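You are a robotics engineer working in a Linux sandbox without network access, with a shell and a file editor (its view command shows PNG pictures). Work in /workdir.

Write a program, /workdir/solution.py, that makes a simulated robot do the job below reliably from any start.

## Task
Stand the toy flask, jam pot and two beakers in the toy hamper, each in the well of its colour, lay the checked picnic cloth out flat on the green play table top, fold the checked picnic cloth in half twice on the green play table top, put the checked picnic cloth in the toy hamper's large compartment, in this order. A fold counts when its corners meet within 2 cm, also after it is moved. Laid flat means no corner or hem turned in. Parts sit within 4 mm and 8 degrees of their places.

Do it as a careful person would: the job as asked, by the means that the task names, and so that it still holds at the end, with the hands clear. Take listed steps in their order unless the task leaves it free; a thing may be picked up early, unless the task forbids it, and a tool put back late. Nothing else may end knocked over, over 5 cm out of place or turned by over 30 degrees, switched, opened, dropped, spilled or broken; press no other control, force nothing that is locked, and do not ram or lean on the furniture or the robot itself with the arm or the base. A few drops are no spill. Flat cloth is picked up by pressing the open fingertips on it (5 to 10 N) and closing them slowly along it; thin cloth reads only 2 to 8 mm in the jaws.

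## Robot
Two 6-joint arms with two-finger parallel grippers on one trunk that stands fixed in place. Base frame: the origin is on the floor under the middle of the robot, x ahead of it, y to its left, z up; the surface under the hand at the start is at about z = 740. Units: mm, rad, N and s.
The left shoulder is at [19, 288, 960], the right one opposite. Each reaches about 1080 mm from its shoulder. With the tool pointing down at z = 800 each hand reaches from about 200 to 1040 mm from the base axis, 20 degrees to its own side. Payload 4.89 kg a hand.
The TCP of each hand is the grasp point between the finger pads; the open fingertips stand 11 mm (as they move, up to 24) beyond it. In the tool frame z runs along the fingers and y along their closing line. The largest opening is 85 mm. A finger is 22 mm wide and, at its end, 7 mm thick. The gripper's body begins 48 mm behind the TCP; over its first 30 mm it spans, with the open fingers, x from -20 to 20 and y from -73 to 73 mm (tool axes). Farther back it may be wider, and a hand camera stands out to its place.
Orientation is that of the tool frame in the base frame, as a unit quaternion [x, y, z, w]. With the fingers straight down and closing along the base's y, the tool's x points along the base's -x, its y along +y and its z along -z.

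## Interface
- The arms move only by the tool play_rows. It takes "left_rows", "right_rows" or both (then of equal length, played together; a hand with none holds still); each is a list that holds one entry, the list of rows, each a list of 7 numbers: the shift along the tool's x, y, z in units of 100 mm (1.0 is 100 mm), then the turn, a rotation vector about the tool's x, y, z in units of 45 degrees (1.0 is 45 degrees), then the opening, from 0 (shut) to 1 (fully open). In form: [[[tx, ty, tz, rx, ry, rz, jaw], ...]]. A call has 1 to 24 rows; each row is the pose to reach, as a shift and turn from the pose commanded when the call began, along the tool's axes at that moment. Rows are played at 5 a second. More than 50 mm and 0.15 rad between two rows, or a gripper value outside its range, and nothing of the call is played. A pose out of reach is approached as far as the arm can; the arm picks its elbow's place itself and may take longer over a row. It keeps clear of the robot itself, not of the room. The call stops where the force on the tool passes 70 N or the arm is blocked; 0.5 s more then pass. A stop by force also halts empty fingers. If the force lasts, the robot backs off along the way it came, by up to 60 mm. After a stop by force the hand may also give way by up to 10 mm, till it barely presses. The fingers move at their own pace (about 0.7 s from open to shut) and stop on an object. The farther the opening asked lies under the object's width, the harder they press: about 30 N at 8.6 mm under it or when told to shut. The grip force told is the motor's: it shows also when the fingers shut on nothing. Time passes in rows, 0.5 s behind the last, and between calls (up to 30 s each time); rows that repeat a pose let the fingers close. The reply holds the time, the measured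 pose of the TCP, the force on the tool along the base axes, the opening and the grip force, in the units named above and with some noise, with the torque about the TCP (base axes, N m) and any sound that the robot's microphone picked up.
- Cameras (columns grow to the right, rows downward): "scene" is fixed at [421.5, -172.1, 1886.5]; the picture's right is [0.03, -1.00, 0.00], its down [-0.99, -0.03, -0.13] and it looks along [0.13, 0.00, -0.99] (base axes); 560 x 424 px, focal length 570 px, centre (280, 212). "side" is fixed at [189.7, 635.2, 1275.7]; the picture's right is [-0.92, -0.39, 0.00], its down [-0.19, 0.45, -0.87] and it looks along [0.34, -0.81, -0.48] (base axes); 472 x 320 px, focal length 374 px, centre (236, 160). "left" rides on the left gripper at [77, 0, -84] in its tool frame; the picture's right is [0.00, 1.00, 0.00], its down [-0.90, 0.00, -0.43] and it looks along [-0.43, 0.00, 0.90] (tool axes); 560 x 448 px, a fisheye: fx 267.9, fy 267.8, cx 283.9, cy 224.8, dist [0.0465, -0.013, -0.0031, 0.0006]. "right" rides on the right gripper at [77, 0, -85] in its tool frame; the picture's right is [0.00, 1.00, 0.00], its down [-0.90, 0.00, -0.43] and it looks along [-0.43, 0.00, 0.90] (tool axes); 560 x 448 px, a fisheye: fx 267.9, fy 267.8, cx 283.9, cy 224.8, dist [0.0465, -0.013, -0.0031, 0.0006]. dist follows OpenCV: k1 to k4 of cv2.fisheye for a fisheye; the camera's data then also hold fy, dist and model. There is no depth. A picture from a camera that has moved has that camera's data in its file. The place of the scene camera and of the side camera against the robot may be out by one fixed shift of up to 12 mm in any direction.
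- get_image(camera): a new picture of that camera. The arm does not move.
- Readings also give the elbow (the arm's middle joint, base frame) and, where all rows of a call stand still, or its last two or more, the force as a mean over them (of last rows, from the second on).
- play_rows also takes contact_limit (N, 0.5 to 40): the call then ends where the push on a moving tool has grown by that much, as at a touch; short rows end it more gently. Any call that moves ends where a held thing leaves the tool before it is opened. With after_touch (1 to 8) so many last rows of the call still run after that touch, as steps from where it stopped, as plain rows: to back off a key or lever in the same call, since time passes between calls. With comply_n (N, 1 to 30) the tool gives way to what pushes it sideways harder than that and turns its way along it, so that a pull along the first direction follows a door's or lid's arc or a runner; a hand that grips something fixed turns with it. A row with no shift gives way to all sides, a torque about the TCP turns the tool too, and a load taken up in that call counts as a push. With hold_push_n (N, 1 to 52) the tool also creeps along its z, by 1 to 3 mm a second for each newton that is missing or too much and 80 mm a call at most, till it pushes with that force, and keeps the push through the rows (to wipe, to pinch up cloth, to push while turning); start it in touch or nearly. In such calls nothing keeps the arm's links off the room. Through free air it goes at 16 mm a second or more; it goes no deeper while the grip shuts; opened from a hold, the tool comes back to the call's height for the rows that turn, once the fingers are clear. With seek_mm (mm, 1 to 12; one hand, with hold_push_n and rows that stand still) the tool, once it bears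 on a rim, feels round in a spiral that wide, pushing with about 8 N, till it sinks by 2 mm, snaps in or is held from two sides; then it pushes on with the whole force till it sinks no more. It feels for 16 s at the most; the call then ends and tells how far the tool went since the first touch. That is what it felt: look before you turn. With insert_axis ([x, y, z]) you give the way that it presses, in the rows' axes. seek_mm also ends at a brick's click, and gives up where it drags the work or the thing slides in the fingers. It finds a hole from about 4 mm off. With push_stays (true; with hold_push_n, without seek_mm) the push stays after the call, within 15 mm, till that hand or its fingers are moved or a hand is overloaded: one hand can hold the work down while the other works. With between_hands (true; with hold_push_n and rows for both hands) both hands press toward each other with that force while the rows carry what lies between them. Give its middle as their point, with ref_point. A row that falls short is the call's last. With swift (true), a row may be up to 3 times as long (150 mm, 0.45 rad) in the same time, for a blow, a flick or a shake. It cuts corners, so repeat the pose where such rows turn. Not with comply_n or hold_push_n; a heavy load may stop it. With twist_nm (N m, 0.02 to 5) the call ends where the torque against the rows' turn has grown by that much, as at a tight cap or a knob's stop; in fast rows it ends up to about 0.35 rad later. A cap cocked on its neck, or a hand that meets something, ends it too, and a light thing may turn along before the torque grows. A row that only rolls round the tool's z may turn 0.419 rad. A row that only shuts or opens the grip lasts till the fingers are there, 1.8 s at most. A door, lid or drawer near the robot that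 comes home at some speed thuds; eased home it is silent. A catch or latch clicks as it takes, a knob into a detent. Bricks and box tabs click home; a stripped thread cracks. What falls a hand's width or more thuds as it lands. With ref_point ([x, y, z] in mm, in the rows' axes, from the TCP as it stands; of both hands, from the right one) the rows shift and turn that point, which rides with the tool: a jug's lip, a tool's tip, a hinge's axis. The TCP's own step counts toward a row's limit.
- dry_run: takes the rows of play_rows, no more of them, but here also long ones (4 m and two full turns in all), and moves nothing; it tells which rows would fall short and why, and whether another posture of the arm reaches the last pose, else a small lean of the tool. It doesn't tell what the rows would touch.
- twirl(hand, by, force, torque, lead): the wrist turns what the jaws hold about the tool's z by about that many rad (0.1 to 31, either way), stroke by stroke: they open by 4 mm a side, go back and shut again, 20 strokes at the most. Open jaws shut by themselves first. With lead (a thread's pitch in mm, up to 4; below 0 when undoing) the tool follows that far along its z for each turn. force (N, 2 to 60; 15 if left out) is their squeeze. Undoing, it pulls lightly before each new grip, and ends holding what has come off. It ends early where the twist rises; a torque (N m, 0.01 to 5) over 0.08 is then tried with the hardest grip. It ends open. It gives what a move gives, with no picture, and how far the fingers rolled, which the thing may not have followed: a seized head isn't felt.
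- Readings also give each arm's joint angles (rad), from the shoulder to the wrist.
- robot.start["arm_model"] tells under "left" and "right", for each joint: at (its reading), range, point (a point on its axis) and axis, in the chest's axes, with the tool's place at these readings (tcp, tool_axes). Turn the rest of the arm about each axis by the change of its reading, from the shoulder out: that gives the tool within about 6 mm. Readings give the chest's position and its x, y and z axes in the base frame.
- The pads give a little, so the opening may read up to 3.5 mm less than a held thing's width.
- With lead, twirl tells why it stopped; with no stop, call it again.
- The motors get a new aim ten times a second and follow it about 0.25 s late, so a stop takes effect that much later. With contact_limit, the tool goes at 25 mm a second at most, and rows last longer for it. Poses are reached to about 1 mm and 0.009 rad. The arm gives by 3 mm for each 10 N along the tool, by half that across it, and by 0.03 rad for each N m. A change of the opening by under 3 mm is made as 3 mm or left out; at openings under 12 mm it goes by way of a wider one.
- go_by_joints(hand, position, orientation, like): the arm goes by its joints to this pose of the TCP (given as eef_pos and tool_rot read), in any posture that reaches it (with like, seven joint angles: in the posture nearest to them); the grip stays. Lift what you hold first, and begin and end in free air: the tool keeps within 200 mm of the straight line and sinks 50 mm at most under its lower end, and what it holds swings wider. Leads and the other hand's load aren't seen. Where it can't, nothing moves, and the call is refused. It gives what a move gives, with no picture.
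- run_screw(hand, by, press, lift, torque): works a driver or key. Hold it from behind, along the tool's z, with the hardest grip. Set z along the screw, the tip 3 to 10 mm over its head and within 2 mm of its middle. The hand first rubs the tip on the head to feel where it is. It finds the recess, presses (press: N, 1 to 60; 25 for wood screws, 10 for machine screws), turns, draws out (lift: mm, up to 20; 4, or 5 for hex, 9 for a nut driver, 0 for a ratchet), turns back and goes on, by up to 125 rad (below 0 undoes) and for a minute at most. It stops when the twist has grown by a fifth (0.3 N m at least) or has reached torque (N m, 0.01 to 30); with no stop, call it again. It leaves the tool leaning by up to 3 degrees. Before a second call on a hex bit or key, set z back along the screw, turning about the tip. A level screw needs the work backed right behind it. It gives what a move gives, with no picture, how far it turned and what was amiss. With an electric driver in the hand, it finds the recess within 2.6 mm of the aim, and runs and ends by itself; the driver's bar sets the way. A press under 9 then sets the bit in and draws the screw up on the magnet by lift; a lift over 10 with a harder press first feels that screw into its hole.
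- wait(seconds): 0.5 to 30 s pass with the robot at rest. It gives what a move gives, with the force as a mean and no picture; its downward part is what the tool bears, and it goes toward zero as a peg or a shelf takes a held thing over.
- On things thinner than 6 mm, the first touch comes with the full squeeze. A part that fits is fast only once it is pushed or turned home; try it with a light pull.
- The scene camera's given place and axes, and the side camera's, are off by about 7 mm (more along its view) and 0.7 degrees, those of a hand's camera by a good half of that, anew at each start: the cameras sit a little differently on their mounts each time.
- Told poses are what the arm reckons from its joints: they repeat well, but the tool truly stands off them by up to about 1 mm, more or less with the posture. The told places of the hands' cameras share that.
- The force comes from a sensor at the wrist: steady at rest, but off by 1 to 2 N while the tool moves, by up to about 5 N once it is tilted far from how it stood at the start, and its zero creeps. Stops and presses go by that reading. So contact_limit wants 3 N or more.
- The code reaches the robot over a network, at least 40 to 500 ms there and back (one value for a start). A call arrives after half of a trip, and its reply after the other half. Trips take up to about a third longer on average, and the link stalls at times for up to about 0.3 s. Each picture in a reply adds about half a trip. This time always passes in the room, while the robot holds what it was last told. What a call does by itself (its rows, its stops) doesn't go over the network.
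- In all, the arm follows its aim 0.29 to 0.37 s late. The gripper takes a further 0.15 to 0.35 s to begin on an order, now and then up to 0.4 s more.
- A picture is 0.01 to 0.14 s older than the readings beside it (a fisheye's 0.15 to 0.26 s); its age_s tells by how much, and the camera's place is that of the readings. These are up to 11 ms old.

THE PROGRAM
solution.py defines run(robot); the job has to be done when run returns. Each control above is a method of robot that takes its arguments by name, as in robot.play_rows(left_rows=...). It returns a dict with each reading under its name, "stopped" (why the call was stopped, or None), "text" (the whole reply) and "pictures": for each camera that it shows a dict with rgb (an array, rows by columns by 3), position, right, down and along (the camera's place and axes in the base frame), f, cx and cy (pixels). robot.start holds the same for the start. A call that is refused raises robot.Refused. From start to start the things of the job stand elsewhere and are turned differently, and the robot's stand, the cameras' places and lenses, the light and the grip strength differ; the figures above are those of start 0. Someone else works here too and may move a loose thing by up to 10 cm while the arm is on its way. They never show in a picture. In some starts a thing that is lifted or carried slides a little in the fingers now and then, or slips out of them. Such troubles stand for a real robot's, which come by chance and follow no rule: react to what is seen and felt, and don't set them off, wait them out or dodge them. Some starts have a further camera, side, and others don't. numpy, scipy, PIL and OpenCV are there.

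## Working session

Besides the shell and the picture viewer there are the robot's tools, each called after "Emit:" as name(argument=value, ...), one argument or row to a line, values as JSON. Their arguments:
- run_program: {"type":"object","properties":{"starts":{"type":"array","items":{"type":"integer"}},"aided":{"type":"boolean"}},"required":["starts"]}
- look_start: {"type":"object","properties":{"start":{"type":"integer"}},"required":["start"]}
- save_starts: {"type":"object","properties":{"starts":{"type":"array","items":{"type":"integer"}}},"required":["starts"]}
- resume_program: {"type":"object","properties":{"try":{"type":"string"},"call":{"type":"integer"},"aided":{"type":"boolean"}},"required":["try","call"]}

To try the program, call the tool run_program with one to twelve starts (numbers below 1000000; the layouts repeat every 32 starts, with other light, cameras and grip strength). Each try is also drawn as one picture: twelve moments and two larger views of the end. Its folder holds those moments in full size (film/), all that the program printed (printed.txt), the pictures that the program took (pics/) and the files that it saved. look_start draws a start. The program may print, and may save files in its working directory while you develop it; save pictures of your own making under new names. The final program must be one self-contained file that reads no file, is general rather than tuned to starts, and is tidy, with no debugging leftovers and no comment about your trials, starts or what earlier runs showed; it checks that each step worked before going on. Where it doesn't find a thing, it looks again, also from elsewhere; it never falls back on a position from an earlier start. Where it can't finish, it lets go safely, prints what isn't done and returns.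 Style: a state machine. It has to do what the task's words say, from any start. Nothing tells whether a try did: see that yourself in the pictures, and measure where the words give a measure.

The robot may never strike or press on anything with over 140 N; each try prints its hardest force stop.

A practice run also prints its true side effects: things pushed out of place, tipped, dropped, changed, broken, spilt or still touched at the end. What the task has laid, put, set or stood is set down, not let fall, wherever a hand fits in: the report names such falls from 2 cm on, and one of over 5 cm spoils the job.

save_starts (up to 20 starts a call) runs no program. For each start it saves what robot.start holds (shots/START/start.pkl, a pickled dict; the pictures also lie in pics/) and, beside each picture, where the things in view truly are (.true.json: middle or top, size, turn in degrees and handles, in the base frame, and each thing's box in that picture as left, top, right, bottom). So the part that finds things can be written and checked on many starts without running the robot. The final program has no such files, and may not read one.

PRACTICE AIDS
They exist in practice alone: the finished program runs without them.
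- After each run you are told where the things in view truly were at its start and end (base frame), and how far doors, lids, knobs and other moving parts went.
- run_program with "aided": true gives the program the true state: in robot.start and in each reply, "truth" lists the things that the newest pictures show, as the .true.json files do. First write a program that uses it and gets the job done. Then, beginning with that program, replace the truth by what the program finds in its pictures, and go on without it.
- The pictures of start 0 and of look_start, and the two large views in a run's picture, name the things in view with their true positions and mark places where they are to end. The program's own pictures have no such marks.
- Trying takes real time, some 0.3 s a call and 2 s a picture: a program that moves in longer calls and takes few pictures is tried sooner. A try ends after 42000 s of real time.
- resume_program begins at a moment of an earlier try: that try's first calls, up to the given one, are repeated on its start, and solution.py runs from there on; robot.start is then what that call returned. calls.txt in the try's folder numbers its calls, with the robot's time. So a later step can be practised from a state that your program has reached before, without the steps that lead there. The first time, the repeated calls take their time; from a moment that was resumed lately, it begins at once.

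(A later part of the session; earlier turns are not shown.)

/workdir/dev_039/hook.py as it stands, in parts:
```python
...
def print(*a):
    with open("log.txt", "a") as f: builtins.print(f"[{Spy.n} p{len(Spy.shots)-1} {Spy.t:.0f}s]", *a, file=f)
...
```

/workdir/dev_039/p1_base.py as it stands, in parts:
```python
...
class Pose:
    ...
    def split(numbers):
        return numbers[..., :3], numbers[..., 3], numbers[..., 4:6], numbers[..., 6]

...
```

Emit:
run_program(
  starts=[76,73,66,72,84,70,68,110,111,89,90,61],
  aided=true,
)

```text
start 76: the program ran to its end; ended at 1152 s after 500 calls; force stops 0; side effects: none; picture: runs/040_start76/film.png
truly, at the start (base frame, mm): toy flask middle [558.0, -242.0, 781.0], turned 27.0 degrees; toy beaker middle [898.0, -214.0, 765.0], turned 152.0 degrees; toy beaker middle [836.0, -203.0, 765.0], turned -69.0 degrees; toy jam pot middle [698.0, -206.0, 764.0], turned -159.0 degrees; checked picnic cloth middle [706.0, -433.0, 760.0], its own corners [[630.0, -442.0, 741.0], [640.0, -353.0, 741.0], [670.0, -359.0, 742.0], [726.0, -537.0, 741.0]], 23% lying open; green play table top top [775.0, -285.0, 740.0], turned 90.0 degrees; toy hamper's large compartment top [732.0, -17.0, 744.0], turned 90.0 degrees; toy hamper middle [700.0, -17.0, 755.0], turned -90.0 degrees
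truly, at the end (base frame, mm): toy flask middle [602.0, 55.0, 785.0], turned 28.0 degrees; toy beaker middle [603.0, 7.0, 769.0], turned 153.0 degrees; toy beaker middle [603.0, -42.0, 769.0], turned -64.0 degrees; toy jam pot middle [603.0, -89.0, 768.0], turned -156.0 degrees; checked picnic cloth middle [721.0, -25.0, 748.0], its own corners [[648.0, 47.0, 756.0], [648.0, 44.0, 745.0], [657.0, 46.0, 756.0], [648.0, 29.0, 748.0]], 26% lying open; green play table top top [775.0, -285.0, 740.0], turned 90.0 degrees; toy hamper's large compartment top [731.0, -17.0, 744.0], turned 90.0 degrees; small yellow t-shirt middle [627.0, 470.0, 762.0], its own corners (two of the hem, then the upper outer ends) [[576.0, 447.0, 743.0], [631.0, 476.0, 742.0], [659.0, 408.0, 741.0], [583.0, 585.0, 741.0]], the middle of its top edge [672.0, 505.0, 742.0], 22% lying open

start 73: the program ran to its end; ended at 1287 s after 513 calls; force stops 0; side effects: none; picture: runs/040_start73/film.png
truly, at the start (base frame, mm): toy flask middle [670.0, -88.0, 781.0], turned -102.0 degrees; toy beaker middle [586.0, -127.0, 765.0], turned -43.0 degrees; toy beaker middle [732.0, -94.0, 765.0], turned -129.0 degrees; toy jam pot middle [867.0, -138.0, 764.0], turned 53.0 degrees; checked picnic cloth middle [725.0, -345.0, 762.0], its own corners [[641.0, -361.0, 741.0], [627.0, -273.0, 741.0], [698.0, -295.0, 741.0], [808.0, -406.0, 741.0]], 25% lying open; green play table top top [775.0, -185.0, 740.0], turned 90.0 degrees; toy hamper's large compartment top [731.0, 83.0, 744.0], turned 90.0 degrees; toy hamper middle [700.0, 83.0, 755.0], turned -90.0 degrees
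truly, at the end (base frame, mm): toy flask middle [603.0, 154.0, 785.0], turned -144.0 degrees; toy beaker middle [603.0, 106.0, 769.0], turned -39.0 degrees; toy beaker middle [603.0, 59.0, 769.0], turned -135.0 degrees; toy jam pot middle [603.0, 11.0, 768.0], turned 55.0 degrees; checked picnic cloth middle [724.0, 58.0, 761.0], its own corners [[653.0, 150.0, 745.0], [659.0, 147.0, 754.0], [709.0, 2.0, 745.0], [701.0, 34.0, 745.0]], 23% lying open; green play table top top [775.0, -185.0, 740.0], turned 90.0 degrees; toy hamper's large compartment top [731.0, 83.0, 744.0], turned 90.0 degrees; small yellow t-shirt middle [627.0, 570.0, 762.0], its own corners (two of the hem, then the upper outer ends) [[576.0, 547.0, 743.0], [631.0, 576.0, 742.0], [659.0, 508.0, 741.0], [583.0, 685.0, 741.0]], the middle of its top edge [672.0, 605.0, 742.0], 22% lying open

start 66: the program ran to its end; ended at 1172 s after 456 calls; force stops 0; side effects: none; picture: runs/040_start66/film.png
truly, at the start (base frame, mm): toy flask middle [683.0, -126.0, 781.0], turned 132.0 degrees; toy beaker middle [592.0, -89.0, 765.0], turned 163.0 degrees; toy beaker middle [381.0, -66.0, 765.0], turned 7.0 degrees; toy jam pot middle [479.0, -95.0, 764.0], turned 16.0 degrees; checked picnic cloth middle [496.0, -244.0, 761.0], its own corners [[431.0, -256.0, 741.0], [406.0, -186.0, 741.0], [459.0, -204.0, 774.0], [534.0, -340.0, 741.0]], 20% lying open; green play table top top [575.0, -185.0, 740.0], turned 90.0 degrees; toy hamper's large compartment top [531.0, 83.0, 744.0], turned 90.0 degrees; toy hamper middle [500.0, 83.0, 755.0], turned -90.0 degrees
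truly, at the end (base frame, mm): toy flask middle [403.0, 155.0, 785.0], turned 132.0 degrees; toy beaker middle [403.0, 107.0, 769.0], turned 164.0 degrees; toy beaker middle [403.0, 59.0, 769.0], turned 3.0 degrees; toy jam pot middle [403.0, 11.0, 768.0], turned 11.0 degrees; checked picnic cloth middle [527.0, 80.0, 748.0], its own corners [[465.0, 3.0, 746.0], [459.0, 17.0, 745.0], [462.0, 17.0, 745.0], [461.0, 0.0, 751.0]], 26% lying open; green play table top top [575.0, -185.0, 740.0], turned 90.0 degrees; toy hamper's large compartment top [531.0, 83.0, 744.0], turned 90.0 degrees; small yellow t-shirt middle [426.0, 570.0, 762.0], its own corners (two of the hem, then the upper outer ends) [[376.0, 547.0, 743.0], [431.0, 576.0, 742.0], [459.0, 508.0, 741.0], [383.0, 685.0, 741.0]], the middle of its top edge [472.0, 605.0, 742.0], 22% lying open; toy hamper middle [500.0, 83.0, 755.0], turned -90.0 degrees

start 72: the program ran to its end; ended at 605 s after 262 calls; force stops 0; side effects: none; picture: runs/040_start72/film.png
truly, at the start (base frame, mm): toy flask middle [542.0, -133.0, 781.0], turned 133.0 degrees; toy beaker middle [696.0, -130.0, 765.0], turned -95.0 degrees; toy beaker middle [792.0, -92.0, 765.0], turned -42.0 degrees; toy jam pot middle [466.0, -136.0, 764.0], turned -172.0 degrees; checked picnic cloth middle [669.0, -260.0, 764.0], its own corners [[584.0, -264.0, 741.0], [601.0, -171.0, 741.0], [624.0, -217.0, 782.0], [763.0, -369.0, 743.0]], 22% lying open; green play table top top [675.0, -185.0, 740.0], turned 90.0 degrees; toy hamper's large compartment top [631.0, 83.0, 744.0], turned 90.0 degrees; toy hamper middle [600.0, 83.0, 755.0], turned -90.0 degrees
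truly, at the end (base frame, mm): toy flask middle [503.0, 155.0, 785.0], turned 135.0 degrees; toy beaker middle [502.0, 107.0, 769.0], turned -98.0 degrees; toy beaker middle [503.0, 59.0, 769.0], turned -41.0 degrees; toy jam pot middle [503.0, 12.0, 768.0], turned -175.0 degrees; checked picnic cloth middle [621.0, 85.0, 747.0], its own corners [[545.0, 34.0, 747.0], [554.0, 18.0, 753.0], [553.0, 17.0, 747.0], [551.0, 15.0, 747.0]], 26% lying open; green play table top top [675.0, -185.0, 740.0], turned 90.0 degrees; toy hamper's large compartment top [631.0, 83.0, 744.0], turned 90.0 degrees; small yellow t-shirt middle [526.0, 570.0, 762.0], its own corners (two of the hem, then the upper outer ends) [[476.0, 547.0, 743.0], [531.0, 576.0, 742.0], [559.0, 508.0, 741.0], [483.0, 685.0, 741.0]], the middle of its top edge [572.0, 605.0, 742.0], 22% lying open; toy hamper middle [600.0, 83.0, 755.0], turned -90.0 degrees

start 84: the program ran to its end; ended at 639 s after 278 calls; force stops 0; side effects: none; picture: runs/040_start84/film.png
truly, at the start (base frame, mm): toy flask middle [853.0, -128.0, 781.0], turned -115.0 degrees; toy beaker middle [651.0, -120.0, 765.0], turned -17.0 degrees; toy beaker middle [762.0, -111.0, 765.0], turned -35.0 degrees; toy jam pot middle [933.0, -57.0, 764.0], turned -91.0 degrees; checked picnic cloth middle [688.0, -284.0, 764.0], its own corners [[614.0, -299.0, 741.0], [612.0, -212.0, 741.0], [645.0, -242.0, 747.0], [797.0, -363.0, 746.0]], 19% lying open; green play table top top [825.0, -185.0, 740.0], turned 90.0 degrees; toy hamper's large compartment top [781.0, 83.0, 744.0], turned 90.0 degrees; toy hamper middle [750.0, 83.0, 755.0], turned -90.0 degrees
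truly, at the end (base frame, mm): toy flask middle [653.0, 152.0, 785.0], turned -114.0 degrees; toy beaker middle [653.0, 105.0, 769.0], turned -23.0 degrees; toy beaker middle [653.0, 58.0, 769.0], turned -38.0 degrees; toy jam pot middle [653.0, 9.0, 768.0], turned -25.0 degrees; checked picnic cloth middle [775.0, 91.0, 747.0], its own corners [[705.0, 161.0, 746.0], [706.0, 160.0, 748.0], [706.0, 159.0, 749.0], [702.0, 160.0, 745.0]], 27% lying open; green play table top top [825.0, -185.0, 740.0], turned 90.0 degrees; toy hamper's large compartment top [781.0, 82.0, 744.0], turned 90.0 degrees; small yellow t-shirt middle [677.0, 570.0, 762.0], its own corners (two of the hem, then the upper outer ends) [[626.0, 547.0, 743.0], [681.0, 576.0, 742.0], [709.0, 508.0, 741.0], [633.0, 685.0, 741.0]], the middle of its top edge [722.0, 605.0, 742.0], 22% lying open

start 70: the program ran to its end; ended at 1120 s after 416 calls; force stops 0; side effects: none; picture: runs/040_start70/film.png
truly, at the start (base frame, mm): toy flask middle [820.0, -155.0, 781.0], turned 129.0 degrees; toy beaker middle [709.0, -193.0, 765.0], turned 161.0 degrees; toy beaker middle [889.0, -162.0, 765.0], turned 38.0 degrees; toy jam pot middle [727.0, -132.0, 764.0], turned 174.0 degrees; checked picnic cloth middle [730.0, -411.0, 761.0], its own corners [[656.0, -384.0, 741.0], [704.0, -308.0, 741.0], [729.0, -363.0, 741.0], [784.0, -533.0, 741.0]], 23% lying open; green play table top top [825.0, -235.0, 740.0], turned 90.0 degrees; toy hamper's large compartment top [781.0, 33.0, 744.0], turned 90.0 degrees; toy hamper middle [750.0, 33.0, 755.0], turned -90.0 degrees
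truly, at the end (base frame, mm): toy flask middle [653.0, 104.0, 785.0], turned 108.0 degrees; toy beaker middle [653.0, 57.0, 769.0], turned 163.0 degrees; toy beaker middle [653.0, 9.0, 769.0], turned 41.0 degrees; toy jam pot middle [653.0, -40.0, 768.0], turned 171.0 degrees; checked picnic cloth middle [707.0, -297.0, 749.0], its own corners [[751.0, -311.0, 741.0], [594.0, -129.0, 742.0], [728.0, -226.0, 741.0], [792.0, -456.0, 757.0]], 57% lying open; green play table top top [825.0, -235.0, 740.0], turned 90.0 degrees; toy hamper's large compartment top [781.0, 33.0, 744.0], turned 90.0 degrees; small yellow t-shirt middle [677.0, 520.0, 762.0], its own corners (two of the hem, then the upper outer ends) [[626.0, 497.0, 743.0], [681.0, 526.0, 742.0], [709.0, 458.0, 741.0], [633.0, 635.0, 741.0]], the middle of its top edge [722.0, 555.0, 742.0], 22% lying open

start 68: the program ran to its end; ended at 736 s after 276 calls; force stops 0; side effects: none; picture: runs/040_start68/film.png
truly, at the start (base frame, mm): toy flask middle [645.0, -123.0, 781.0], turned 75.0 degrees; toy beaker middle [862.0, -76.0, 765.0], turned -175.0 degrees; toy beaker middle [986.0, -96.0, 765.0], turned 81.0 degrees; toy jam pot middle [737.0, -74.0, 764.0], turned 153.0 degrees; checked picnic cloth middle [786.0, -278.0, 763.0], its own corners [[710.0, -275.0, 741.0], [727.0, -185.0, 741.0], [747.0, -226.0, 749.0], [875.0, -387.0, 748.0]], 23% lying open; green play table top top [875.0, -185.0, 740.0], turned 90.0 degrees; toy hamper's large compartment top [831.0, 83.0, 744.0], turned 90.0 degrees; toy hamper middle [800.0, 83.0, 755.0], turned -90.0 degrees
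truly, at the end (base frame, mm): toy flask middle [704.0, 155.0, 785.0], turned 69.0 degrees; toy beaker middle [703.0, 107.0, 769.0], turned -178.0 degrees; toy beaker middle [703.0, 59.0, 769.0], turned 129.0 degrees; toy jam pot middle [703.0, 12.0, 768.0], turned 158.0 degrees; checked picnic cloth middle [824.0, 82.0, 748.0], its own corners [[751.0, 153.0, 745.0], [760.0, 146.0, 751.0], [762.0, 159.0, 747.0], [751.0, 151.0, 749.0]], 27% lying open; green play table top top [875.0, -185.0, 740.0], turned 90.0 degrees; toy hamper's large compartment top [831.0, 83.0, 744.0], turned 90.0 degrees; small yellow t-shirt middle [727.0, 570.0, 762.0], its own corners (two of the hem, then the upper outer ends) [[676.0, 547.0, 743.0], [731.0, 576.0, 742.0], [759.0, 508.0, 741.0], [683.0, 685.0, 741.0]], the middle of its top edge [772.0, 605.0, 742.0], 22% lying open

start 110: the program ran to its end; ended at 1124 s after 440 calls; force stops 0; side effects: none; picture: runs/040_start110/film.png
truly, at the start (base frame, mm): toy flask middle [778.0, -351.0, 781.0], turned -124.0 degrees; toy beaker middle [708.0, -382.0, 765.0], turned 151.0 degrees; toy beaker middle [571.0, -341.0, 765.0], turned -112.0 degrees; toy jam pot middle [662.0, -319.0, 764.0], turned -85.0 degrees; checked picnic cloth middle [654.0, -569.0, 761.0], its own corners [[583.0, -607.0, 741.0], [551.0, -518.0, 741.0], [624.0, -523.0, 744.0], [755.0, -648.0, 743.0]], 27% lying open; green play table top top [725.0, -435.0, 740.0], turned 90.0 degrees; toy hamper's large compartment top [682.0, -167.0, 744.0], turned 90.0 degrees; toy hamper middle [650.0, -167.0, 755.0], turned -90.0 degrees
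truly, at the end (base frame, mm): toy flask middle [552.0, -94.0, 785.0], turned -119.0 degrees; toy beaker middle [553.0, -143.0, 769.0], turned 144.0 degrees; toy beaker middle [553.0, -191.0, 769.0], turned -112.0 degrees; toy jam pot middle [552.0, -239.0, 768.0], turned -85.0 degrees; checked picnic cloth middle [683.0, -414.0, 750.0], its own corners [[734.0, -466.0, 752.0], [510.0, -325.0, 741.0], [641.0, -401.0, 741.0], [860.0, -468.0, 742.0]], 50% lying open; green play table top top [725.0, -435.0, 740.0], turned 90.0 degrees; toy hamper's large compartment top [681.0, -167.0, 744.0], turned 90.0 degrees; small yellow t-shirt middle [577.0, 320.0, 762.0], its own corners (two of the hem, then the upper outer ends) [[526.0, 297.0, 743.0], [581.0, 326.0, 742.0], [609.0, 258.0, 741.0], [533.0, 435.0, 741.0]], the middle of its top edge [622.0, 355.0, 742.0], 22% lying open; toy hamper middle [650.0, -167.0, 755.0], turned -90.0 degrees; folded teal t-shirt middle [550.0, 726.0, 771.0], turned -89.0 degrees; folded purple t-shirt middle [560.0, 730.0, 750.0], turned -91.0 degrees

start 111: the program ran to its end; ended at 1111 s after 411 calls; force stops 0; side effects: none; picture: runs/040_start111/film.png
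truly, at the start (base frame, mm): toy flask middle [779.0, -179.0, 781.0], turned 133.0 degrees; toy beaker middle [973.0, -121.0, 765.0], turned 107.0 degrees; toy beaker middle [943.0, -181.0, 765.0], turned -150.0 degrees; toy jam pot middle [870.0, -194.0, 764.0], turned -39.0 degrees; checked picnic cloth middle [833.0, -321.0, 759.0], its own corners [[747.0, -332.0, 741.0], [777.0, -233.0, 741.0], [808.0, -249.0, 763.0], [948.0, -388.0, 743.0]], 30% lying open; green play table top top [925.0, -235.0, 740.0], turned 90.0 degrees; toy hamper's large compartment top [881.0, 33.0, 744.0], turned 90.0 degrees; toy hamper middle [850.0, 33.0, 755.0], turned -90.0 degrees
truly, at the end (base frame, mm): toy flask middle [753.0, 104.0, 785.0], turned 136.0 degrees; toy beaker middle [752.0, 56.0, 769.0], turned 161.0 degrees; toy beaker middle [752.0, 9.0, 769.0], turned -98.0 degrees; toy jam pot middle [752.0, -40.0, 768.0], turned -33.0 degrees; checked picnic cloth middle [789.0, -285.0, 748.0], its own corners [[812.0, -372.0, 741.0], [829.0, -466.0, 743.0], [754.0, -317.0, 741.0], [753.0, -128.0, 741.0]], 53% lying open; green play table top top [925.0, -235.0, 740.0], turned 90.0 degrees; toy hamper's large compartment top [881.0, 33.0, 744.0], turned 90.0 degrees; small yellow t-shirt middle [777.0, 520.0, 762.0], its own corners (two of the hem, then the upper outer ends) [[726.0, 497.0, 743.0], [781.0, 526.0, 742.0], [809.0, 458.0, 741.0], [733.0, 635.0, 741.0]], the middle of its top edge [822.0, 555.0, 742.0], 22% lying open

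start 89: the program ran to its end; ended at 1126 s after 440 calls; force stops 0; side effects: none; picture: runs/040_start89/film.png
truly, at the start (base frame, mm): toy flask middle [628.0, -118.0, 781.0], turned -114.0 degrees; toy beaker middle [705.0, -138.0, 765.0], turned -144.0 degrees; toy beaker middle [767.0, -169.0, 765.0], turned 111.0 degrees; toy jam pot middle [531.0, -155.0, 764.0], turned 160.0 degrees; checked picnic cloth middle [722.0, -359.0, 759.0], its own corners [[638.0, -369.0, 741.0], [648.0, -279.0, 741.0], [691.0, -326.0, 761.0], [812.0, -470.0, 742.0]], 27% lying open; green play table top top [725.0, -235.0, 740.0], turned 90.0 degrees; toy hamper's large compartment top [681.0, 33.0, 744.0], turned 90.0 degrees; toy hamper middle [650.0, 33.0, 755.0], turned -90.0 degrees
truly, at the end (base frame, mm): toy flask middle [553.0, 104.0, 785.0], turned -109.0 degrees; toy beaker middle [553.0, 56.0, 769.0], turned -146.0 degrees; toy beaker middle [553.0, 8.0, 769.0], turned 113.0 degrees; toy jam pot middle [554.0, -39.0, 768.0], turned 163.0 degrees; checked picnic cloth middle [674.0, 26.0, 748.0], its own corners [[605.0, 97.0, 746.0], [608.0, 97.0, 751.0], [601.0, 97.0, 753.0], [608.0, 96.0, 753.0]], 25% lying open; green play table top top [725.0, -235.0, 740.0], turned 90.0 degrees; toy hamper's large compartment top [682.0, 33.0, 744.0], turned 90.0 degrees; small yellow t-shirt middle [577.0, 520.0, 762.0], its own corners (two of the hem, then the upper outer ends) [[526.0, 497.0, 743.0], [581.0, 526.0, 742.0], [609.0, 458.0, 741.0], [533.0, 635.0, 741.0]], the middle of its top edge [622.0, 555.0, 742.0], 22% lying open

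start 90: the program ran to its end; ended at 1117 s after 452 calls; force stops 0; side effects: none; picture: runs/040_start90/film.png
truly, at the start (base frame, mm): toy flask middle [526.0, -121.0, 781.0], turned 11.0 degrees; toy beaker middle [728.0, -176.0, 765.0], turned -130.0 degrees; toy beaker middle [619.0, -172.0, 765.0], turned 177.0 degrees; toy jam pot middle [847.0, -215.0, 764.0], turned -25.0 degrees; checked picnic cloth middle [634.0, -362.0, 759.0], its own corners [[552.0, -402.0, 741.0], [530.0, -311.0, 741.0], [643.0, -268.0, 751.0], [711.0, -440.0, 743.0]], 30% lying open; green play table top top [725.0, -235.0, 740.0], turned 90.0 degrees; toy hamper's large compartment top [681.0, 33.0, 744.0], turned 90.0 degrees; toy hamper middle [650.0, 33.0, 755.0], turned -90.0 degrees
truly, at the end (base frame, mm): toy flask middle [552.0, 104.0, 785.0], turned 11.0 degrees; toy beaker middle [553.0, 57.0, 769.0], turned -129.0 degrees; toy beaker middle [552.0, 9.0, 769.0], turned 174.0 degrees; toy jam pot middle [553.0, -40.0, 768.0], turned -31.0 degrees; checked picnic cloth middle [672.0, -232.0, 742.0], its own corners [[839.0, -360.0, 741.0], [551.0, -391.0, 749.0], [506.0, -112.0, 741.0], [783.0, -74.0, 749.0]], 98% lying open; green play table top top [725.0, -235.0, 740.0], turned 90.0 degrees; toy hamper's large compartment top [681.0, 33.0, 744.0], turned 90.0 degrees; small yellow t-shirt middle [577.0, 520.0, 762.0], its own corners (two of the hem, then the upper outer ends) [[526.0, 497.0, 743.0], [581.0, 526.0, 742.0], [609.0, 458.0, 741.0], [533.0, 635.0, 741.0]], the middle of its top edge [622.0, 555.0, 742.0], 22% lying open

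start 61: the program ran to its end; ended at 1157 s after 410 calls; force stops 0; side effects: none; picture: runs/040_start61/film.png
truly, at the start (base frame, mm): toy flask middle [630.0, -83.0, 781.0], turned 74.0 degrees; toy beaker middle [765.0, -136.0, 765.0], turned 29.0 degrees; toy beaker middle [571.0, -138.0, 765.0], turned -180.0 degrees; toy jam pot middle [743.0, -68.0, 764.0], turned -100.0 degrees; checked picnic cloth middle [650.0, -357.0, 759.0], its own corners [[578.0, -335.0, 741.0], [618.0, -241.0, 741.0], [629.0, -280.0, 771.0], [712.0, -484.0, 744.0]], 21% lying open; green play table top top [775.0, -185.0, 740.0], turned 90.0 degrees; toy hamper's large compartment top [731.0, 83.0, 744.0], turned 90.0 degrees; toy hamper middle [700.0, 83.0, 755.0], turned -90.0 degrees
truly, at the end (base frame, mm): toy flask middle [603.0, 154.0, 785.0], turned 80.0 degrees; toy beaker middle [603.0, 107.0, 769.0], turned 28.0 degrees; toy beaker middle [602.0, 59.0, 769.0], turned -175.0 degrees; toy jam pot middle [603.0, 11.0, 768.0], turned -94.0 degrees; checked picnic cloth middle [730.0, -215.0, 742.0], its own corners [[579.0, -346.0, 750.0], [864.0, -341.0, 741.0], [877.0, -90.0, 751.0], [602.0, -65.0, 741.0]], 92% lying open; green play table top top [775.0, -185.0, 740.0], turned 90.0 degrees; toy hamper's large compartment top [731.0, 83.0, 744.0], turned 90.0 degrees; small yellow t-shirt middle [626.0, 570.0, 762.0], its own corners (two of the hem, then the upper outer ends) [[576.0, 547.0, 743.0], [631.0, 576.0, 742.0], [659.0, 508.0, 741.0], [583.0, 685.0, 741.0]], the middle of its top edge [672.0, 605.0, 742.0], 22% lying open
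```

```bash
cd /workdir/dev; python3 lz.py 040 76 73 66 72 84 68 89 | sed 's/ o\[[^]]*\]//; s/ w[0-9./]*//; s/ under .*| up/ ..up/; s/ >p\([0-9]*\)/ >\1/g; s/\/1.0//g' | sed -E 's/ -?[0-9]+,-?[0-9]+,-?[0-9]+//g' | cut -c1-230
```

```text
--- 76 >27 .23^58
98s LAY 3/0.8  c0.9 @150 >31 .32^36
146s LAY 1  c1.0 @149 >35 .43^31
191s LAY 1 -/0.4  c3.2 @-180 str192 >40 .8^31 P3- >41 .81^28 250 u45 z20
270s LAY 3 0/0.0  c2.7 @0 str207 >44 .93^12 276 u10 z2 P01 >46 .96^11 282 u8 z3 U2:7 >48 .96^11 282 u8 z3 U3:7 >50 .96^9 286 u8 z3
363s FOLD1 c0.5 @0 >52 .5^10 S6 b7.0 sl >55 .52^10 S7 sl >57 .5^10 S9
    ..up p63 0 ^141 | down p65 [1.6, 1.9] ^21 >66 .26^15 S16 b3.0 S6x
489s LAY -  c0.7 @119 >72 .22^36
531s LAY 2/0.8  c0.9 @149 w3.5 >76 .2^50
588s LAY -/0.8  c1.0 @149 >80 .16^47
636s LAY -/0.9  c0.7 @149 >84 .16^39
676s LAY -/0.5  c0.7 @149 >88 .25^42
718s LAY 2/0.6  c1.0 @119 >92 .33^30
766s LAY 3/0.7  c0.7 @119 >96 .57^31
807s LAY 3/0.7 -/0.1  c2.5 @-180 str214 >101 .69^21
865s LAY 1 2/0.9  c3.8 @0 >105 .94^11 282 u7 z9 P01 >107 .96^10 288 u7 z8 U-:6 >109 .99^8 288 u6 z8
945s FOLD1 c0.5 @0 >111 .5^21 S8 b10.0 sl >114 .52^21 S9 sl >116 .51^21 >117 .51^21 S8
    ..up p122 0 ^137 | down p124 [1.6, 1.6] ^22 >125 .26^22 S17 b4.0 sl >128 .27^23 S16 sl >130 .26^23 S17
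    under p134 ^23 | shut p136 [3.5, 4.0] ^26 | down p138 [1.6, 2.9] ^43
1145s END open 0.26 top 33 [0.84, 0.8, 0.75, 0.82] share 0.25 [141. 149. 145. 147.] unev 5.3 [ -8.2 -11.1] b4.0 S21
--- 73 >25 .25^58
88s LAY -  c0.7 @119 >29 .41^46
137s LAY 1  c0.8 @119 >33 .49^39
185s LAY - -/0.0  c2.5 @0 str238 >38 .76^29 P-- >39 .76^26 P-- >40 .76^27 P--:40 >41 .77^23 P10 >43 .78^26 P-1 >45 .8^22 221 u10 z14 P-0 >47 .8^23
356s LAY 3 0  c4.4 @-90 w3.3 >50 .89^22 274 u27 z16 P03 >51 .89^22 277 u27 z16 P03 >52 .9^22 279 u28 z16 P-1 >53 .91^19 281 u25 z12 U-:24 >54 .91^18 273 u14 z9 P-1 >56 .92^18 276 u21 z10
477s LAY 0 1  c4.4 @-90 >58 .54^36
533s LAY 3 2/0.4  c1.2 @0 str204 >61 .59^25
576s LAY -  c0.5 @119 >65 .28^41
636s LAY 3  c0.7 @119 >69 .31^40
688s LAY -/0.3 1/0.2  c1.4 @0 str167 >74 .62^41
739s LAY -/0.8 3/0.2  c2.2 @0 str197 >77 .8^25 259 u22 z14 P-- >78 .85^26 261 u14 z26 P-2 >80 .86^28 254 u12 z24 P10 >82 .87^25 265 u22 z25 P-2 >83 .88^21 263 u24 z18
856s LAY 2 3/0.5  c2.0 @0 >85 .88^25 263 u20 z17 P10 >86 .87^24 260 u24 z11 P10 >87 .88^23 266 u25 z10 P32 >88 .89^27 264 u19 z10 P32 >89 .89^27 263 u18 z10 P-3 >90 .9^16 255 u12 z15 U1:7 >92 .9^16 257 u10 z14 U3:6 >94 .9^16 257 u
1005s LAY 1 2  c2.2 @0 >97 .94^13 275 u12 z6 P32 >99 .96^13 289 u9 z6 U1:9 >101 .96^13 290 u6 z7
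1082s FOLD1 c0.3 @0 >103 .51^15 S11 b8.0 sl >106 .5^15 S12 sl >108 .49^15 S17
    ..up p114 0 ^136 | down p116 [1.5, 1.9] ^27 >117 .26^23 S11 b5.0 sl >120 .26^23 S11 sl >122 .25^23 S18
    under p126 [50.3, 50.3] ^23 | shut p128 [4.8, 4.1] ^23 | down p130 [1.5, 3.0] ^74
1278s END open 0.23 top 74 [0.81, 0.76, 0.73, 0.87] share 0.23 [ 92. 161. 164. 157.] unev 27.1 [-12.1 -15.2] b14.0 S158x >133 .23^74
1286s Not done: lay the cloth out flat; fold the cloth in half; fold the cloth in half again; put the cloth in the hamper.
--- 66 >25 .2^56
102s LAY 1  c0.5 @135 >29 .56^31
150s LAY 1/0.9 -/0.0  c2.3 @-90 str243 >34 .73^26
221s LAY 1 2  c2.0 @0 >36 .96^14 283 u12 z14 P10 >38 .97^14 288 u11 z14 U3:10 >40 .97^11 288 u6 z11
306s FOLD1 c0.3 @0 >42 .51^15 S11 b12.0 sl >45 .49^19 S11x
373s LAY 3 1  c0.6 @0 >49 .54^29
426s LAY 3 0  c0.5 @0 >53 .51^30
478s LAY 0  c0.7 @74 >57 .46^25
530s LAY 0 -/0.0  c2.8 @-90 str174 >62 .8^25 249 u44 z2
602s LAY 1 2  c1.9 @0 str231 >65 .98^11 290 u14 z6 U0:6 >67 .98^9 290 u13 z6 U1:13 >69 .98^9 289 u14 z6
687s LAY 3 2  c1.5 @0 >71 .97^14 287 u7 z5 U0:6 >73 .97^14 286 u6 z5
757s FOLD1 c0.3 @0 >75 .51^9 S7 b6.0 sl >78 .51^9 S7 sl >80 .5^9 S11
    under p83 [50.3, 50.0] ^9 | shut p85 [2.0, 4.4] ^17 !! stopped in row 6 (right hand): the held thing left the tool; the comma >86 .49^14 >87 .49^14 S15 sl >89 .51^12 S11 sl >91 .51^12 S11 sl >93 .51^12 S12 sl >95 .5^10 S15 sl 
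    ..up p109 0 ^139 | down p111 [2.0, 2.0] ^27 >112 .26^27 S9 b4.0 sl >115 .25^27 S8 sl >117 .26^27 S10 sl >119 .25^27 S12
    under p123 [50.0, 50.3] ^27 | shut p125 [4.1, 4.8] ^26 | down p127 [3.7, 2.0] ^44
1164s END open 0.26 top 26 [0.86, 0.84, 0.78, 0.87] share 0.26 [154. 138. 148. 148.] unev 11.3 [-3.6 -1.8] b5.0 S18
--- 72 >25 .22^83
95s LAY 1/0.7  c0.5 @119 w3.2 >29 .43^38
154s LAY - 3/0.0  c1.8 @0 str140 >34 .79^26 P-- >36 .78^27 P-- >37 .79^27 P03 >38 .8^18 P3- >39 .81^20 215 u14 z16 P-3E >40 .83^18 212 u10 z5 U1:9 >42 .83^18 213 u10 z5
306s LAY 0 1  c4.0 @-91 >45 .93^14 286 u8 z1 U0:6 >47 .93^14 287 u8 z1 U2:6 >49 .93^14 286 u8 z1 U-:8 >51 .98^9 289 u6 z1
398s FOLD1 c0.3 @-1 >53 .52^10 S5 b8.0 sl >56 .5^9 S4 sl >58 .5^9 S6
    ..up p64 0 ^140 | down p66 [2.0, 1.6] ^21 >67 .26^16 S7 b5.0 sl >70 .26^16 S8 sl >72 .26^16 S7
    under p76 [50.1, 50.4] ^16 | shut p78 [6.0, 4.8] ^20 | down p80 [2.9, 2.9] ^36
598s END open 0.26 top 23 [0.85, 0.83, 0.75, 0.89] share 0.25 [145. 149. 145. 142.] unev 7.7 [-6.4  3. ] b4.0 S20
--- 84 >25 .19^80
110s LAY 1/0.9  c0.5 @119 >29 .41^40
156s LAY - 1/0.1  c2.0 @-90 str213 >34 .45^40
220s LAY - 1/0.2  c2.7 @-90 str196 >39 .75^24 P-- >40 .8^22 236 u11 z7 P-- >42 .8^19 233 u8 z7 P21 >44 .84^16 221 u9 z7 U-:9 >46 .84^17 223 u11 z7
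345s LAY 2 3  c2.8 @0 >49 .96^10 287 u8 z5 U1:7 >51 .97^7 288 u7 z5 U0:7 >53 .96^7 287 u7 z5
421s FOLD1 c0.3 @0 >55 .51^9 S6 b6.0 sl >58 .52^9 S7 sl >60 .5^13 S9
    ..up p66 0 ^136 | down p68 [2.0, 2.0] ^24 >69 .25^20 S11 b4.0 sl >72 .26^16 S10 sl >74 .26^16 S12
    under p78 [50.1, 50.4] ^16 | shut p80 [4.0, 2.9] ^23 | down p82 [3.6, 2.9] ^36
632s END open 0.27 top 19 [0.85, 0.82, 0.8, 0.92] share 0.25 [143. 143. 148. 143.] unev 3.4 [-3.3  7.1] b2.0 S6
--- 68 >25 .23^76
113s LAY 1/0.9  c0.6 @105 >29 .43^28
166s LAY 0/0.4 -/0.0  c2.9 @-90 str176 >34 .78^25
229s LAY 1/0.9 -/0.9  c3.1 @0 str158 >37 .85^19 251 u24 z6 P-- >38 .84^20 248 u17 z6 P-2 >39 .83^23 248 u23 z6 P30 >40 .85^21 238 u23 z6 U-:10 >41 .87^18 236 u16 z8 U1:12 >42 .87^18 235 u16 z8
372s LAY 0 3  c5.3 @-90 w2.5 >44 .89^28 272 u14 z11 P1- >46 .92^20 284 u9 z11 U3:6 >48 .93^20 283 u10 z11 U0:6 >50 .93^20 284 u10 z11
495s FOLD1 c0.4 @0 >52 .49^16 S12 b10.0 sl >55 .51^18 S12 sl >57 .51^18 S15
    ..up p63 50 ^135 | down p65 [1.9, 1.9] ^25 >66 .27^17 S18 b6.0 sl >69 .27^18 S17 sl >71 .27^17 S19
    under p75 [49.9, 50.5] ^17 | shut p77 [3.7, 5.9] ^25 | down p79 [2.8, 2.5] ^32
728s END open 0.27 top 27 [0.86, 0.85, 0.72, 0.87] share 0.25 [141. 148. 136. 156.] unev 9.6 [-5.5 -2.4] b5.5 S14
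--- 89 >25 .27^59
102s LAY 1/0.8  c0.6 @119 >29 .34^44
152s LAY 3/0.9  c0.8 @104 >33 .34^41
207s LAY 1/0.5 -/0.0  c1.8 @0 str221 >38 .78^24 220 u30 z6 P-- >39 .78^23 P-- >40 .78^24 P1- >41 .79^21 228 u16 z5 P1- >42 .8^20 228 u24 z5 U2:7 >43 .8^20 228 u23 z5 U-:22 >44 .83^21 233 u31 z5 U-:10 >45 .82^19 239 u22 z5 P-- >46 
429s LAY 2 3  c4.5 @-90 >51 .93^18 281 u18 z11 P21 >52 .94^17 287 u14 z10 U3:12 >54 .94^17 287 u12 z10 U2:11 >56 .94^17 287 u12 z10
522s LAY 1 2/0.7  c1.2 @0 >59 .95^13 286 u8 z6 U3:6 >61 .95^13 286 u8 z6 U0:6 >63 .95^13 285 u8 z6 U2:7 >65 .95^10 286 u8 z6
631s LAY 0 1  c2.2 @-1 >68 .96^14 284 u8 z4 U2:7 >70 .96^14 284 u7 z4 P03 >72 .96^13 288 u7 z4 U3:6 >74 .96^13 288 u7 z4
727s LAY 3 0/0.9  c2.0 @0 >77 .93^17 273 u12 z6 P32 >79 .94^16 284 u9 z5 U3:8 >81 .95^16 284 u8 z5 U2:6 >83 .96^14 285 u9 z4
825s FOLD1 c0.4 @0 >85 .5^13 S7 b9.0 sl >88 .51^13 S8 sl >90 .5^13 >91 .5^13 S8
    under p94 [50.1, 50.1] ^13 | shut p96 [2.0, 0.0] ^20 !! the jaws have missed a layer of the cloth >97 .5^13 S9 sl >99 .5^13 S8 sl >101 .49^13 >102 .49^13 S8
    ..up p108 0 ^139 | down p110 [3.1, 2.0] ^25 >111 .26^22 S9 b4.0 sl >114 .26^23 S9 sl >116 .26^22 S9
    under p120 [50.1, 50.4] ^22 | shut p122 [3.1, 5.6] ^23 | down p124 [3.1, 2.8] ^34
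1118s END open 0.25 top 25 [0.81, 0.76, 0.8, 0.79] share 0.26 [150. 149. 148. 139.] unev 5.4 [-3.6 -9.1] b4.0 S8
```

```bash
cd /workdir/dev; cat > pk.py <<'E'
# pack: corner offsets (bottom..top order unknown) at each moment: python3 pk.py runs
import sys,re,glob,numpy as np
for r in sys.argv[1:]:
  for f in sorted(glob.glob(f'/workdir/runs/{r}_start*/log.txt')):
    s=f.split('start')[1].split('/')[0]; st=None; pre=None
    for l in open(f):
        w=l.split('] ',1)[-1].split(); C=np.array(re.findall(r'(-?\d+),(-?\d+),(-?\d+)',l),int)
        if not w: continue
        if w[0]=='==': st=w[1] if w[1]!='CHECK' else st
        if len(C)!=4: continue
        if w[0]=='SEE': pre=C
        if st=='PACK' and w[0] in('under','shut','down','END'):
            if w[0]=='under': o=np.argsort(C[:,2]); print(f'\n{r}:{s} {l.split()[1]}',end='')
            m=np.median(C[:,:2],axis=0).round(); print(' |',w[0][0],' '.join('%d,%d,%d'%(*(c[:2]-m),c[2]) for c in C[o]),end='')
print()
E
python3 pk.py 039 040
```

```text
039:37 p115 | u -1,0,-6 -1,2,-4 4,-9,4 1,0,9 | s -2,0,17 0,1,20 3,-4,16 -1,0,19 | d -1,0,31 0,1,33 4,-3,28 0,0,32 | E -3,1,7 -1,2,11 2,-7,12 0,-1,15
039:53 p72 | u -2,0,-3 7,1,4 2,1,5 -7,0,5 | s -1,-1,12 7,0,11 2,0,11 -5,0,11 | d -1,-1,27 7,0,25 1,0,27 -5,1,25 | E -3,-4,5 6,1,8 2,1,9 -7,-1,10
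039:56 p82 | u -3,1,-4 -1,5,0 0,0,11 1,-1,12 | s -3,0,11 -1,1,12 1,-1,11 7,0,12 | d -3,1,26 -1,1,28 1,-1,26 13,-4,22 | E -4,1,5 -3,1,6 2,0,12 6,-11,9
040:66 p123 | u 0,1,-7 2,0,-5 0,-1,-4 -5,-1,11 | s -1,5,4 0,3,7 3,-4,15 -3,-7,20 | d 1,4,23 1,2,26 0,-3,34 -8,-5,38 | E 0,7,5 -3,7,5 3,-7,6 -1,-10,11
040:68 p75 | u -4,0,-5 3,5,5 -2,-1,5 2,-11,9 | s -5,-1,8 4,5,15 -2,1,10 2,-4,6 | d -7,-1,24 6,3,30 -1,0,26 1,-4,20 | E -5,1,5 6,7,7 -5,-1,9 4,-6,11
040:72 p76 | u 0,1,-5 2,0,-4 1,-3,-1 -1,2,-1 | s -1,0,11 1,0,12 1,-2,15 -6,6,7 | d -2,-1,29 2,0,29 3,-2,32 -6,3,25 | E -1,-3,7 1,-1,7 2,0,13 -7,16,7
040:73 p126 | u 2,-5,-11 -2,6,-1 1,0,-1 -1,-1,9 | s 0,-3,7 -3,4,13 0,-1,9 0,2,14 | d 28,-88,5 -23,56,25 19,-56,5 -20,55,24 | E 29,-88,5 -27,60,5 21,-56,5 -21,57,14
040:76 p134 | u 2,-2,-8 -1,-10,1 -2,6,5 4,3,5 | s 1,-2,8 -1,-13,2 -2,3,12 5,3,13 | d 0,-2,20 -5,-13,17 1,3,28 6,2,26 | E 0,-1,5 0,-16,8 0,2,16 9,1,16
040:84 p78 | u -1,-2,-6 0,2,5 0,3,9 1,-1,11 | s -2,0,16 0,0,17 0,2,20 0,0,20 | d -7,0,32 -1,0,33 1,1,36 0,1,36 | E -4,0,5 -1,1,6 0,0,8 0,-1,9
040:89 p120 | u -1,0,3 5,2,9 -3,0,10 2,-2,10 | s -1,0,11 3,1,13 -4,0,12 1,0,13 | d -2,0,26 2,0,27 -5,0,28 1,-1,28 | E -1,0,6 2,0,11 -5,0,13 2,-1,13
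```

```bash
cd /workdir/dev; python3 lz.py 040 70 110 111 90 61 | sed 's/ o\[[^]]*\]//; s/ w[0-9./]*//; s/ under .*| up/ ..up/; s/ >p\([0-9]*\)/ >\1/g; s/\/1.0//g' | sed -E 's/ -?[0-9]+,-?[0-9]+,-?[0-9]+//g' | cut -c1-200
```

```text
--- 70 >25 .23^59
96s LAY 3  c1.1 @119 >29 .35^30
147s LAY -/0.0  c0.7 @119 >33 .41^26
217s LAY 3  c0.8 @119 >37 .39^33
290s LAY -  c0.6 @119 >41 .34^45
345s LAY -/0.2  c0.8 @119 >45 .39^29
398s LAY 2  c0.9 @119 >49 .32^38
454s LAY 0/0.0  c0.9 @119 >53 .4^27
510s LAY 0/0.0 -/0.6  c5.3 @-90 >57 .77^26 P-- >58 .78^24
594s LAY 2/0.8 3/0.0  c2.8 @0 str201 >61 .94^11 280 u10 z1 P12 >63 .94^11 280 u10 z1 P30 >65 .94^10 286 u10 z1 U3:10 >67 .94^10 286 u10 z1
705s LAY 1 0  c5.1 @-90 >70 .9^18 277 u13 z2 P-0 >72 .92^18 281 u12 z3 P01 >74 .93^13 287 u6 z3
789s FOLD1 c0.4 @0 >76 .5^17 S15 b13.0 sl >79 .49^23 S21 sl >81 .49^23 S19
    ..up p87 0 ^134 | down p89 [2.0, 2.0] ^22 >90 .28^18 S148x S143x
913s LAY -  c0.6 @119 >95 .24^28
964s LAY -  c0.8 @119 >99 .25^27
1019s LAY -  c0.7 @119 >104 .27^41
1070s LAY 1  c0.8 @119 >108 .57^33
1120s Not done: lay the cloth out flat; fold the cloth in half; fold the cloth in half again; put the cloth in the hamper.
--- 110 >25 .27^59
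90s LAY 3  c1.2 @150 >29 .38^38
140s LAY 1/0.9  c1.2 @119 >33 .44^34
190s LAY 3/0.7  c1.3 @149 >37 .53^31
242s LAY 1  c1.2 @149 >41 .46^33
300s LAY 3/0.8  c1.2 @149 >45 .53^32
351s LAY 3/0.8 -/0.2  c4.4 @0 str238 >50 .73^19
414s LAY 2 3/0.6  c7.2 @59 str202 !! there is no room to lay the cloth >52 .28^45
464s LAY 2  c1.0 @119 >56 .39^33
514s LAY 0  c1.2 @149 >60 .37^32
571s LAY 0 -/0.0  c4.2 @-180 str243 >65 .32^27
629s LAY 2/0.7  c1.1 @149 >69 .35^31
680s LAY 2/0.0 -/0.0  c3.6 @0 str218 >74 .36^29
741s LAY 2/0.4  c1.2 @119 >78 .33^32
792s LAY -/0.6  c1.1 @149 >82 .42^38
840s LAY -  c1.3 @149 >86 .37^31
897s LAY 3  c1.1 @119 >90 .52^29
944s LAY 3 -/0.0  c3.9 @-180 str253 >95 .67^20
1005s LAY 3/0.8 0/0.4  c4.5 @0 str191 >100 .66^30
1066s LAY 1  c1.0 @149 >104 .5^30
1124s Not done: lay the cloth out flat; fold the cloth in half; fold the cloth in half again; put the cloth in the hamper.
--- 111 >25 .3^65
96s LAY -/0.9  c0.9 @119 >29 .34^44
152s LAY -/0.7  c0.9 @119 >33 .43^43
210s LAY -/0.9 -/0.1  c5.5 @89 str176 >38 .59^35
273s LAY -/0.7  c0.8 @119 >42 .52^40
336s LAY 0  c1.0 @104 >46 .38^34
391s LAY -/0.2  c0.8 @119 >50 .28^46
456s LAY -  c0.9 @119 >54 .29^38
509s LAY 3  c0.9 @119 >58 .54^32
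560s LAY 1/0.1  c0.9 @119 >62 .54^33
619s LAY 3  c1.2 @104 >66 .52^30
671s LAY 1  c1.0 @104 >70 .55^30
730s LAY 3  c1.0 @119 >74 .56^30
787s LAY 1  c1.0 @104 >78 .46^33
838s LAY -  c1.0 @119 >82 .53^29
891s LAY 1  c1.1 @119 >86 .44^32
941s LAY -  c1.0 @104 >90 .52^30
993s LAY 1/0.7  c0.9 @120 >94 .54^32
1053s LAY 3/0.9  c1.0 @104 >98 .53^35
1111s Not done: lay the cloth out flat; fold the cloth in half; fold the cloth in half again; put the cloth in the hamper.
--- 90 >25 .3^56
89s LAY 3  c0.9 @105 >29 .46^31
142s LAY 3 -  c1.5 @0 str174 >34 .67^24
200s LAY 2 -/0.0  c2.3 @-180 str179 >39 .82^28 251 u16 z11 P2- >40 .84^28 258 u23 z7 P2- >41 .85^28 261 u22 z7 P03 >42 .85^24 262 u24 z3 P10 >43 .87^19 255 u22 z3 P03 >44 .87^20 254 u21 z3 U-:11 >45 .
393s LAY 2 3  c2.2 @0 >49 .93^14 271 u16 z8 P21 >50 .95^12 276 u14 z6 P03 >52 .96^10 287 u13 z6 U1:12 >54 .96^10 287 u11 z8 U3:8 >56 .96^10 287 u10 z8
493s FOLD1 c0.4 @0 >58 .52^12 S12 b6.0 sl >61 .52^11 S10 sl >63 .51^11 S14
    ..up p69 0 ^140 | down p71 [1.7, 2.0] ^24 >72 .27^18 S16x S7x
612s LAY -  c0.6 @119 >76 .23^30
654s LAY -  c0.7 @149 >81 .32^41
707s LAY -/0.7  c0.5 @149 >85 .32^38
747s LAY -/0.0  c0.5 @149 >89 .43^30
796s LAY 0 -/0.4  c2.0 @-90 w2.0 str211 >94 .78^19
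872s LAY 3 0  c0.8 @0 >96 .88^18 255 u17 z11 P-- >97 .88^16 246 u16 z11 P0- >98 .91^16 253 u17 z11 U1:9 >99 .91^16 254 u16 z9 U0:6 >100 .91^16 254 u16 z9 U-:15 >101 .92^20 270 u20 z9 U-:19 >102 .86^26
1005s LAY - 0  c0.8 @0 str167 >106 .79^21 P-- >107 .94^16 272 u11 z13 P03 >109 .97^9 290 u8 z9 U2:8 >111 .97^9 290 u8 z9 U3:6 >113 .98^9 289 u9 z9
1117s Not done: lay the cloth out flat; fold the cloth in half; fold the cloth in half again; put the cloth in the hamper.
--- 61 >26 .21^53
109s LAY 3/0.2  c0.9 @119 >30 .5^28
168s LAY 3/0.2 -/0.0  c2.1 @0 str225 >35 .75^25
234s LAY 0 3  c2.9 @-89 str169 >38 .96^12 284 u17 z4 P01 >39 .97^12 289 u19 z3 U3:6 >40 .97^12 288 u19 z3 U-:19 >41 .98^11 289 u21 z3
352s LAY 3 2  c4.2 @-89 >43 .95^12 281 u10 z7 P30 >45 .97^9 286 u8 z2 U2:6 >47 .97^9 285 u8 z2 U1:8 >49 .97^9 286 u6 z2
447s FOLD1 c0.3 @0 >51 .49^24 S25x
488s LAY - -/0.3  c2.1 @15 str218 >56 .5^14
554s LAY - -  c0.8 @0 >61 .43^29
606s LAY -  c0.8 @120 >65 .41^28
665s LAY - -  c4.6 @-89 >69 .48^25
725s LAY 2 1  c1.0 @0 >73 .51^32
783s LAY 2/0.6 1/0.0  c1.5 @0 str188 >78 .89^26 258 u18 z13 P1- >79 .93^19 264 u20 z13 P12 >80 .91^15 265 u16 z13 P-3 >81 .92^15 258 u14 z13 U0:8 >82 .92^15 258 u13 z13 U-:12 >84 .94^15 273 u11 z13 U3
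938s LAY 3 -  c2.2 @0 >89 .86^23 258 u15 z13 P-- >90 .9^16 275 u12 z13 P1- >92 .92^16 272 u14 z13 P-3 >94 .9^15 256 u12 z13 P30 >96 .91^14 253 u10 z13 U-:10 >98 .91^18 261 u10 z13 U3:7 >100 .91^18 260
1088s LAY 1 0  c4.4 @-89 >103 .92^22 275 u14 z11
1156s Not done: lay the cloth out flat; fold the cloth in half; fold the cloth in half again; put the cloth in the hamper.
```

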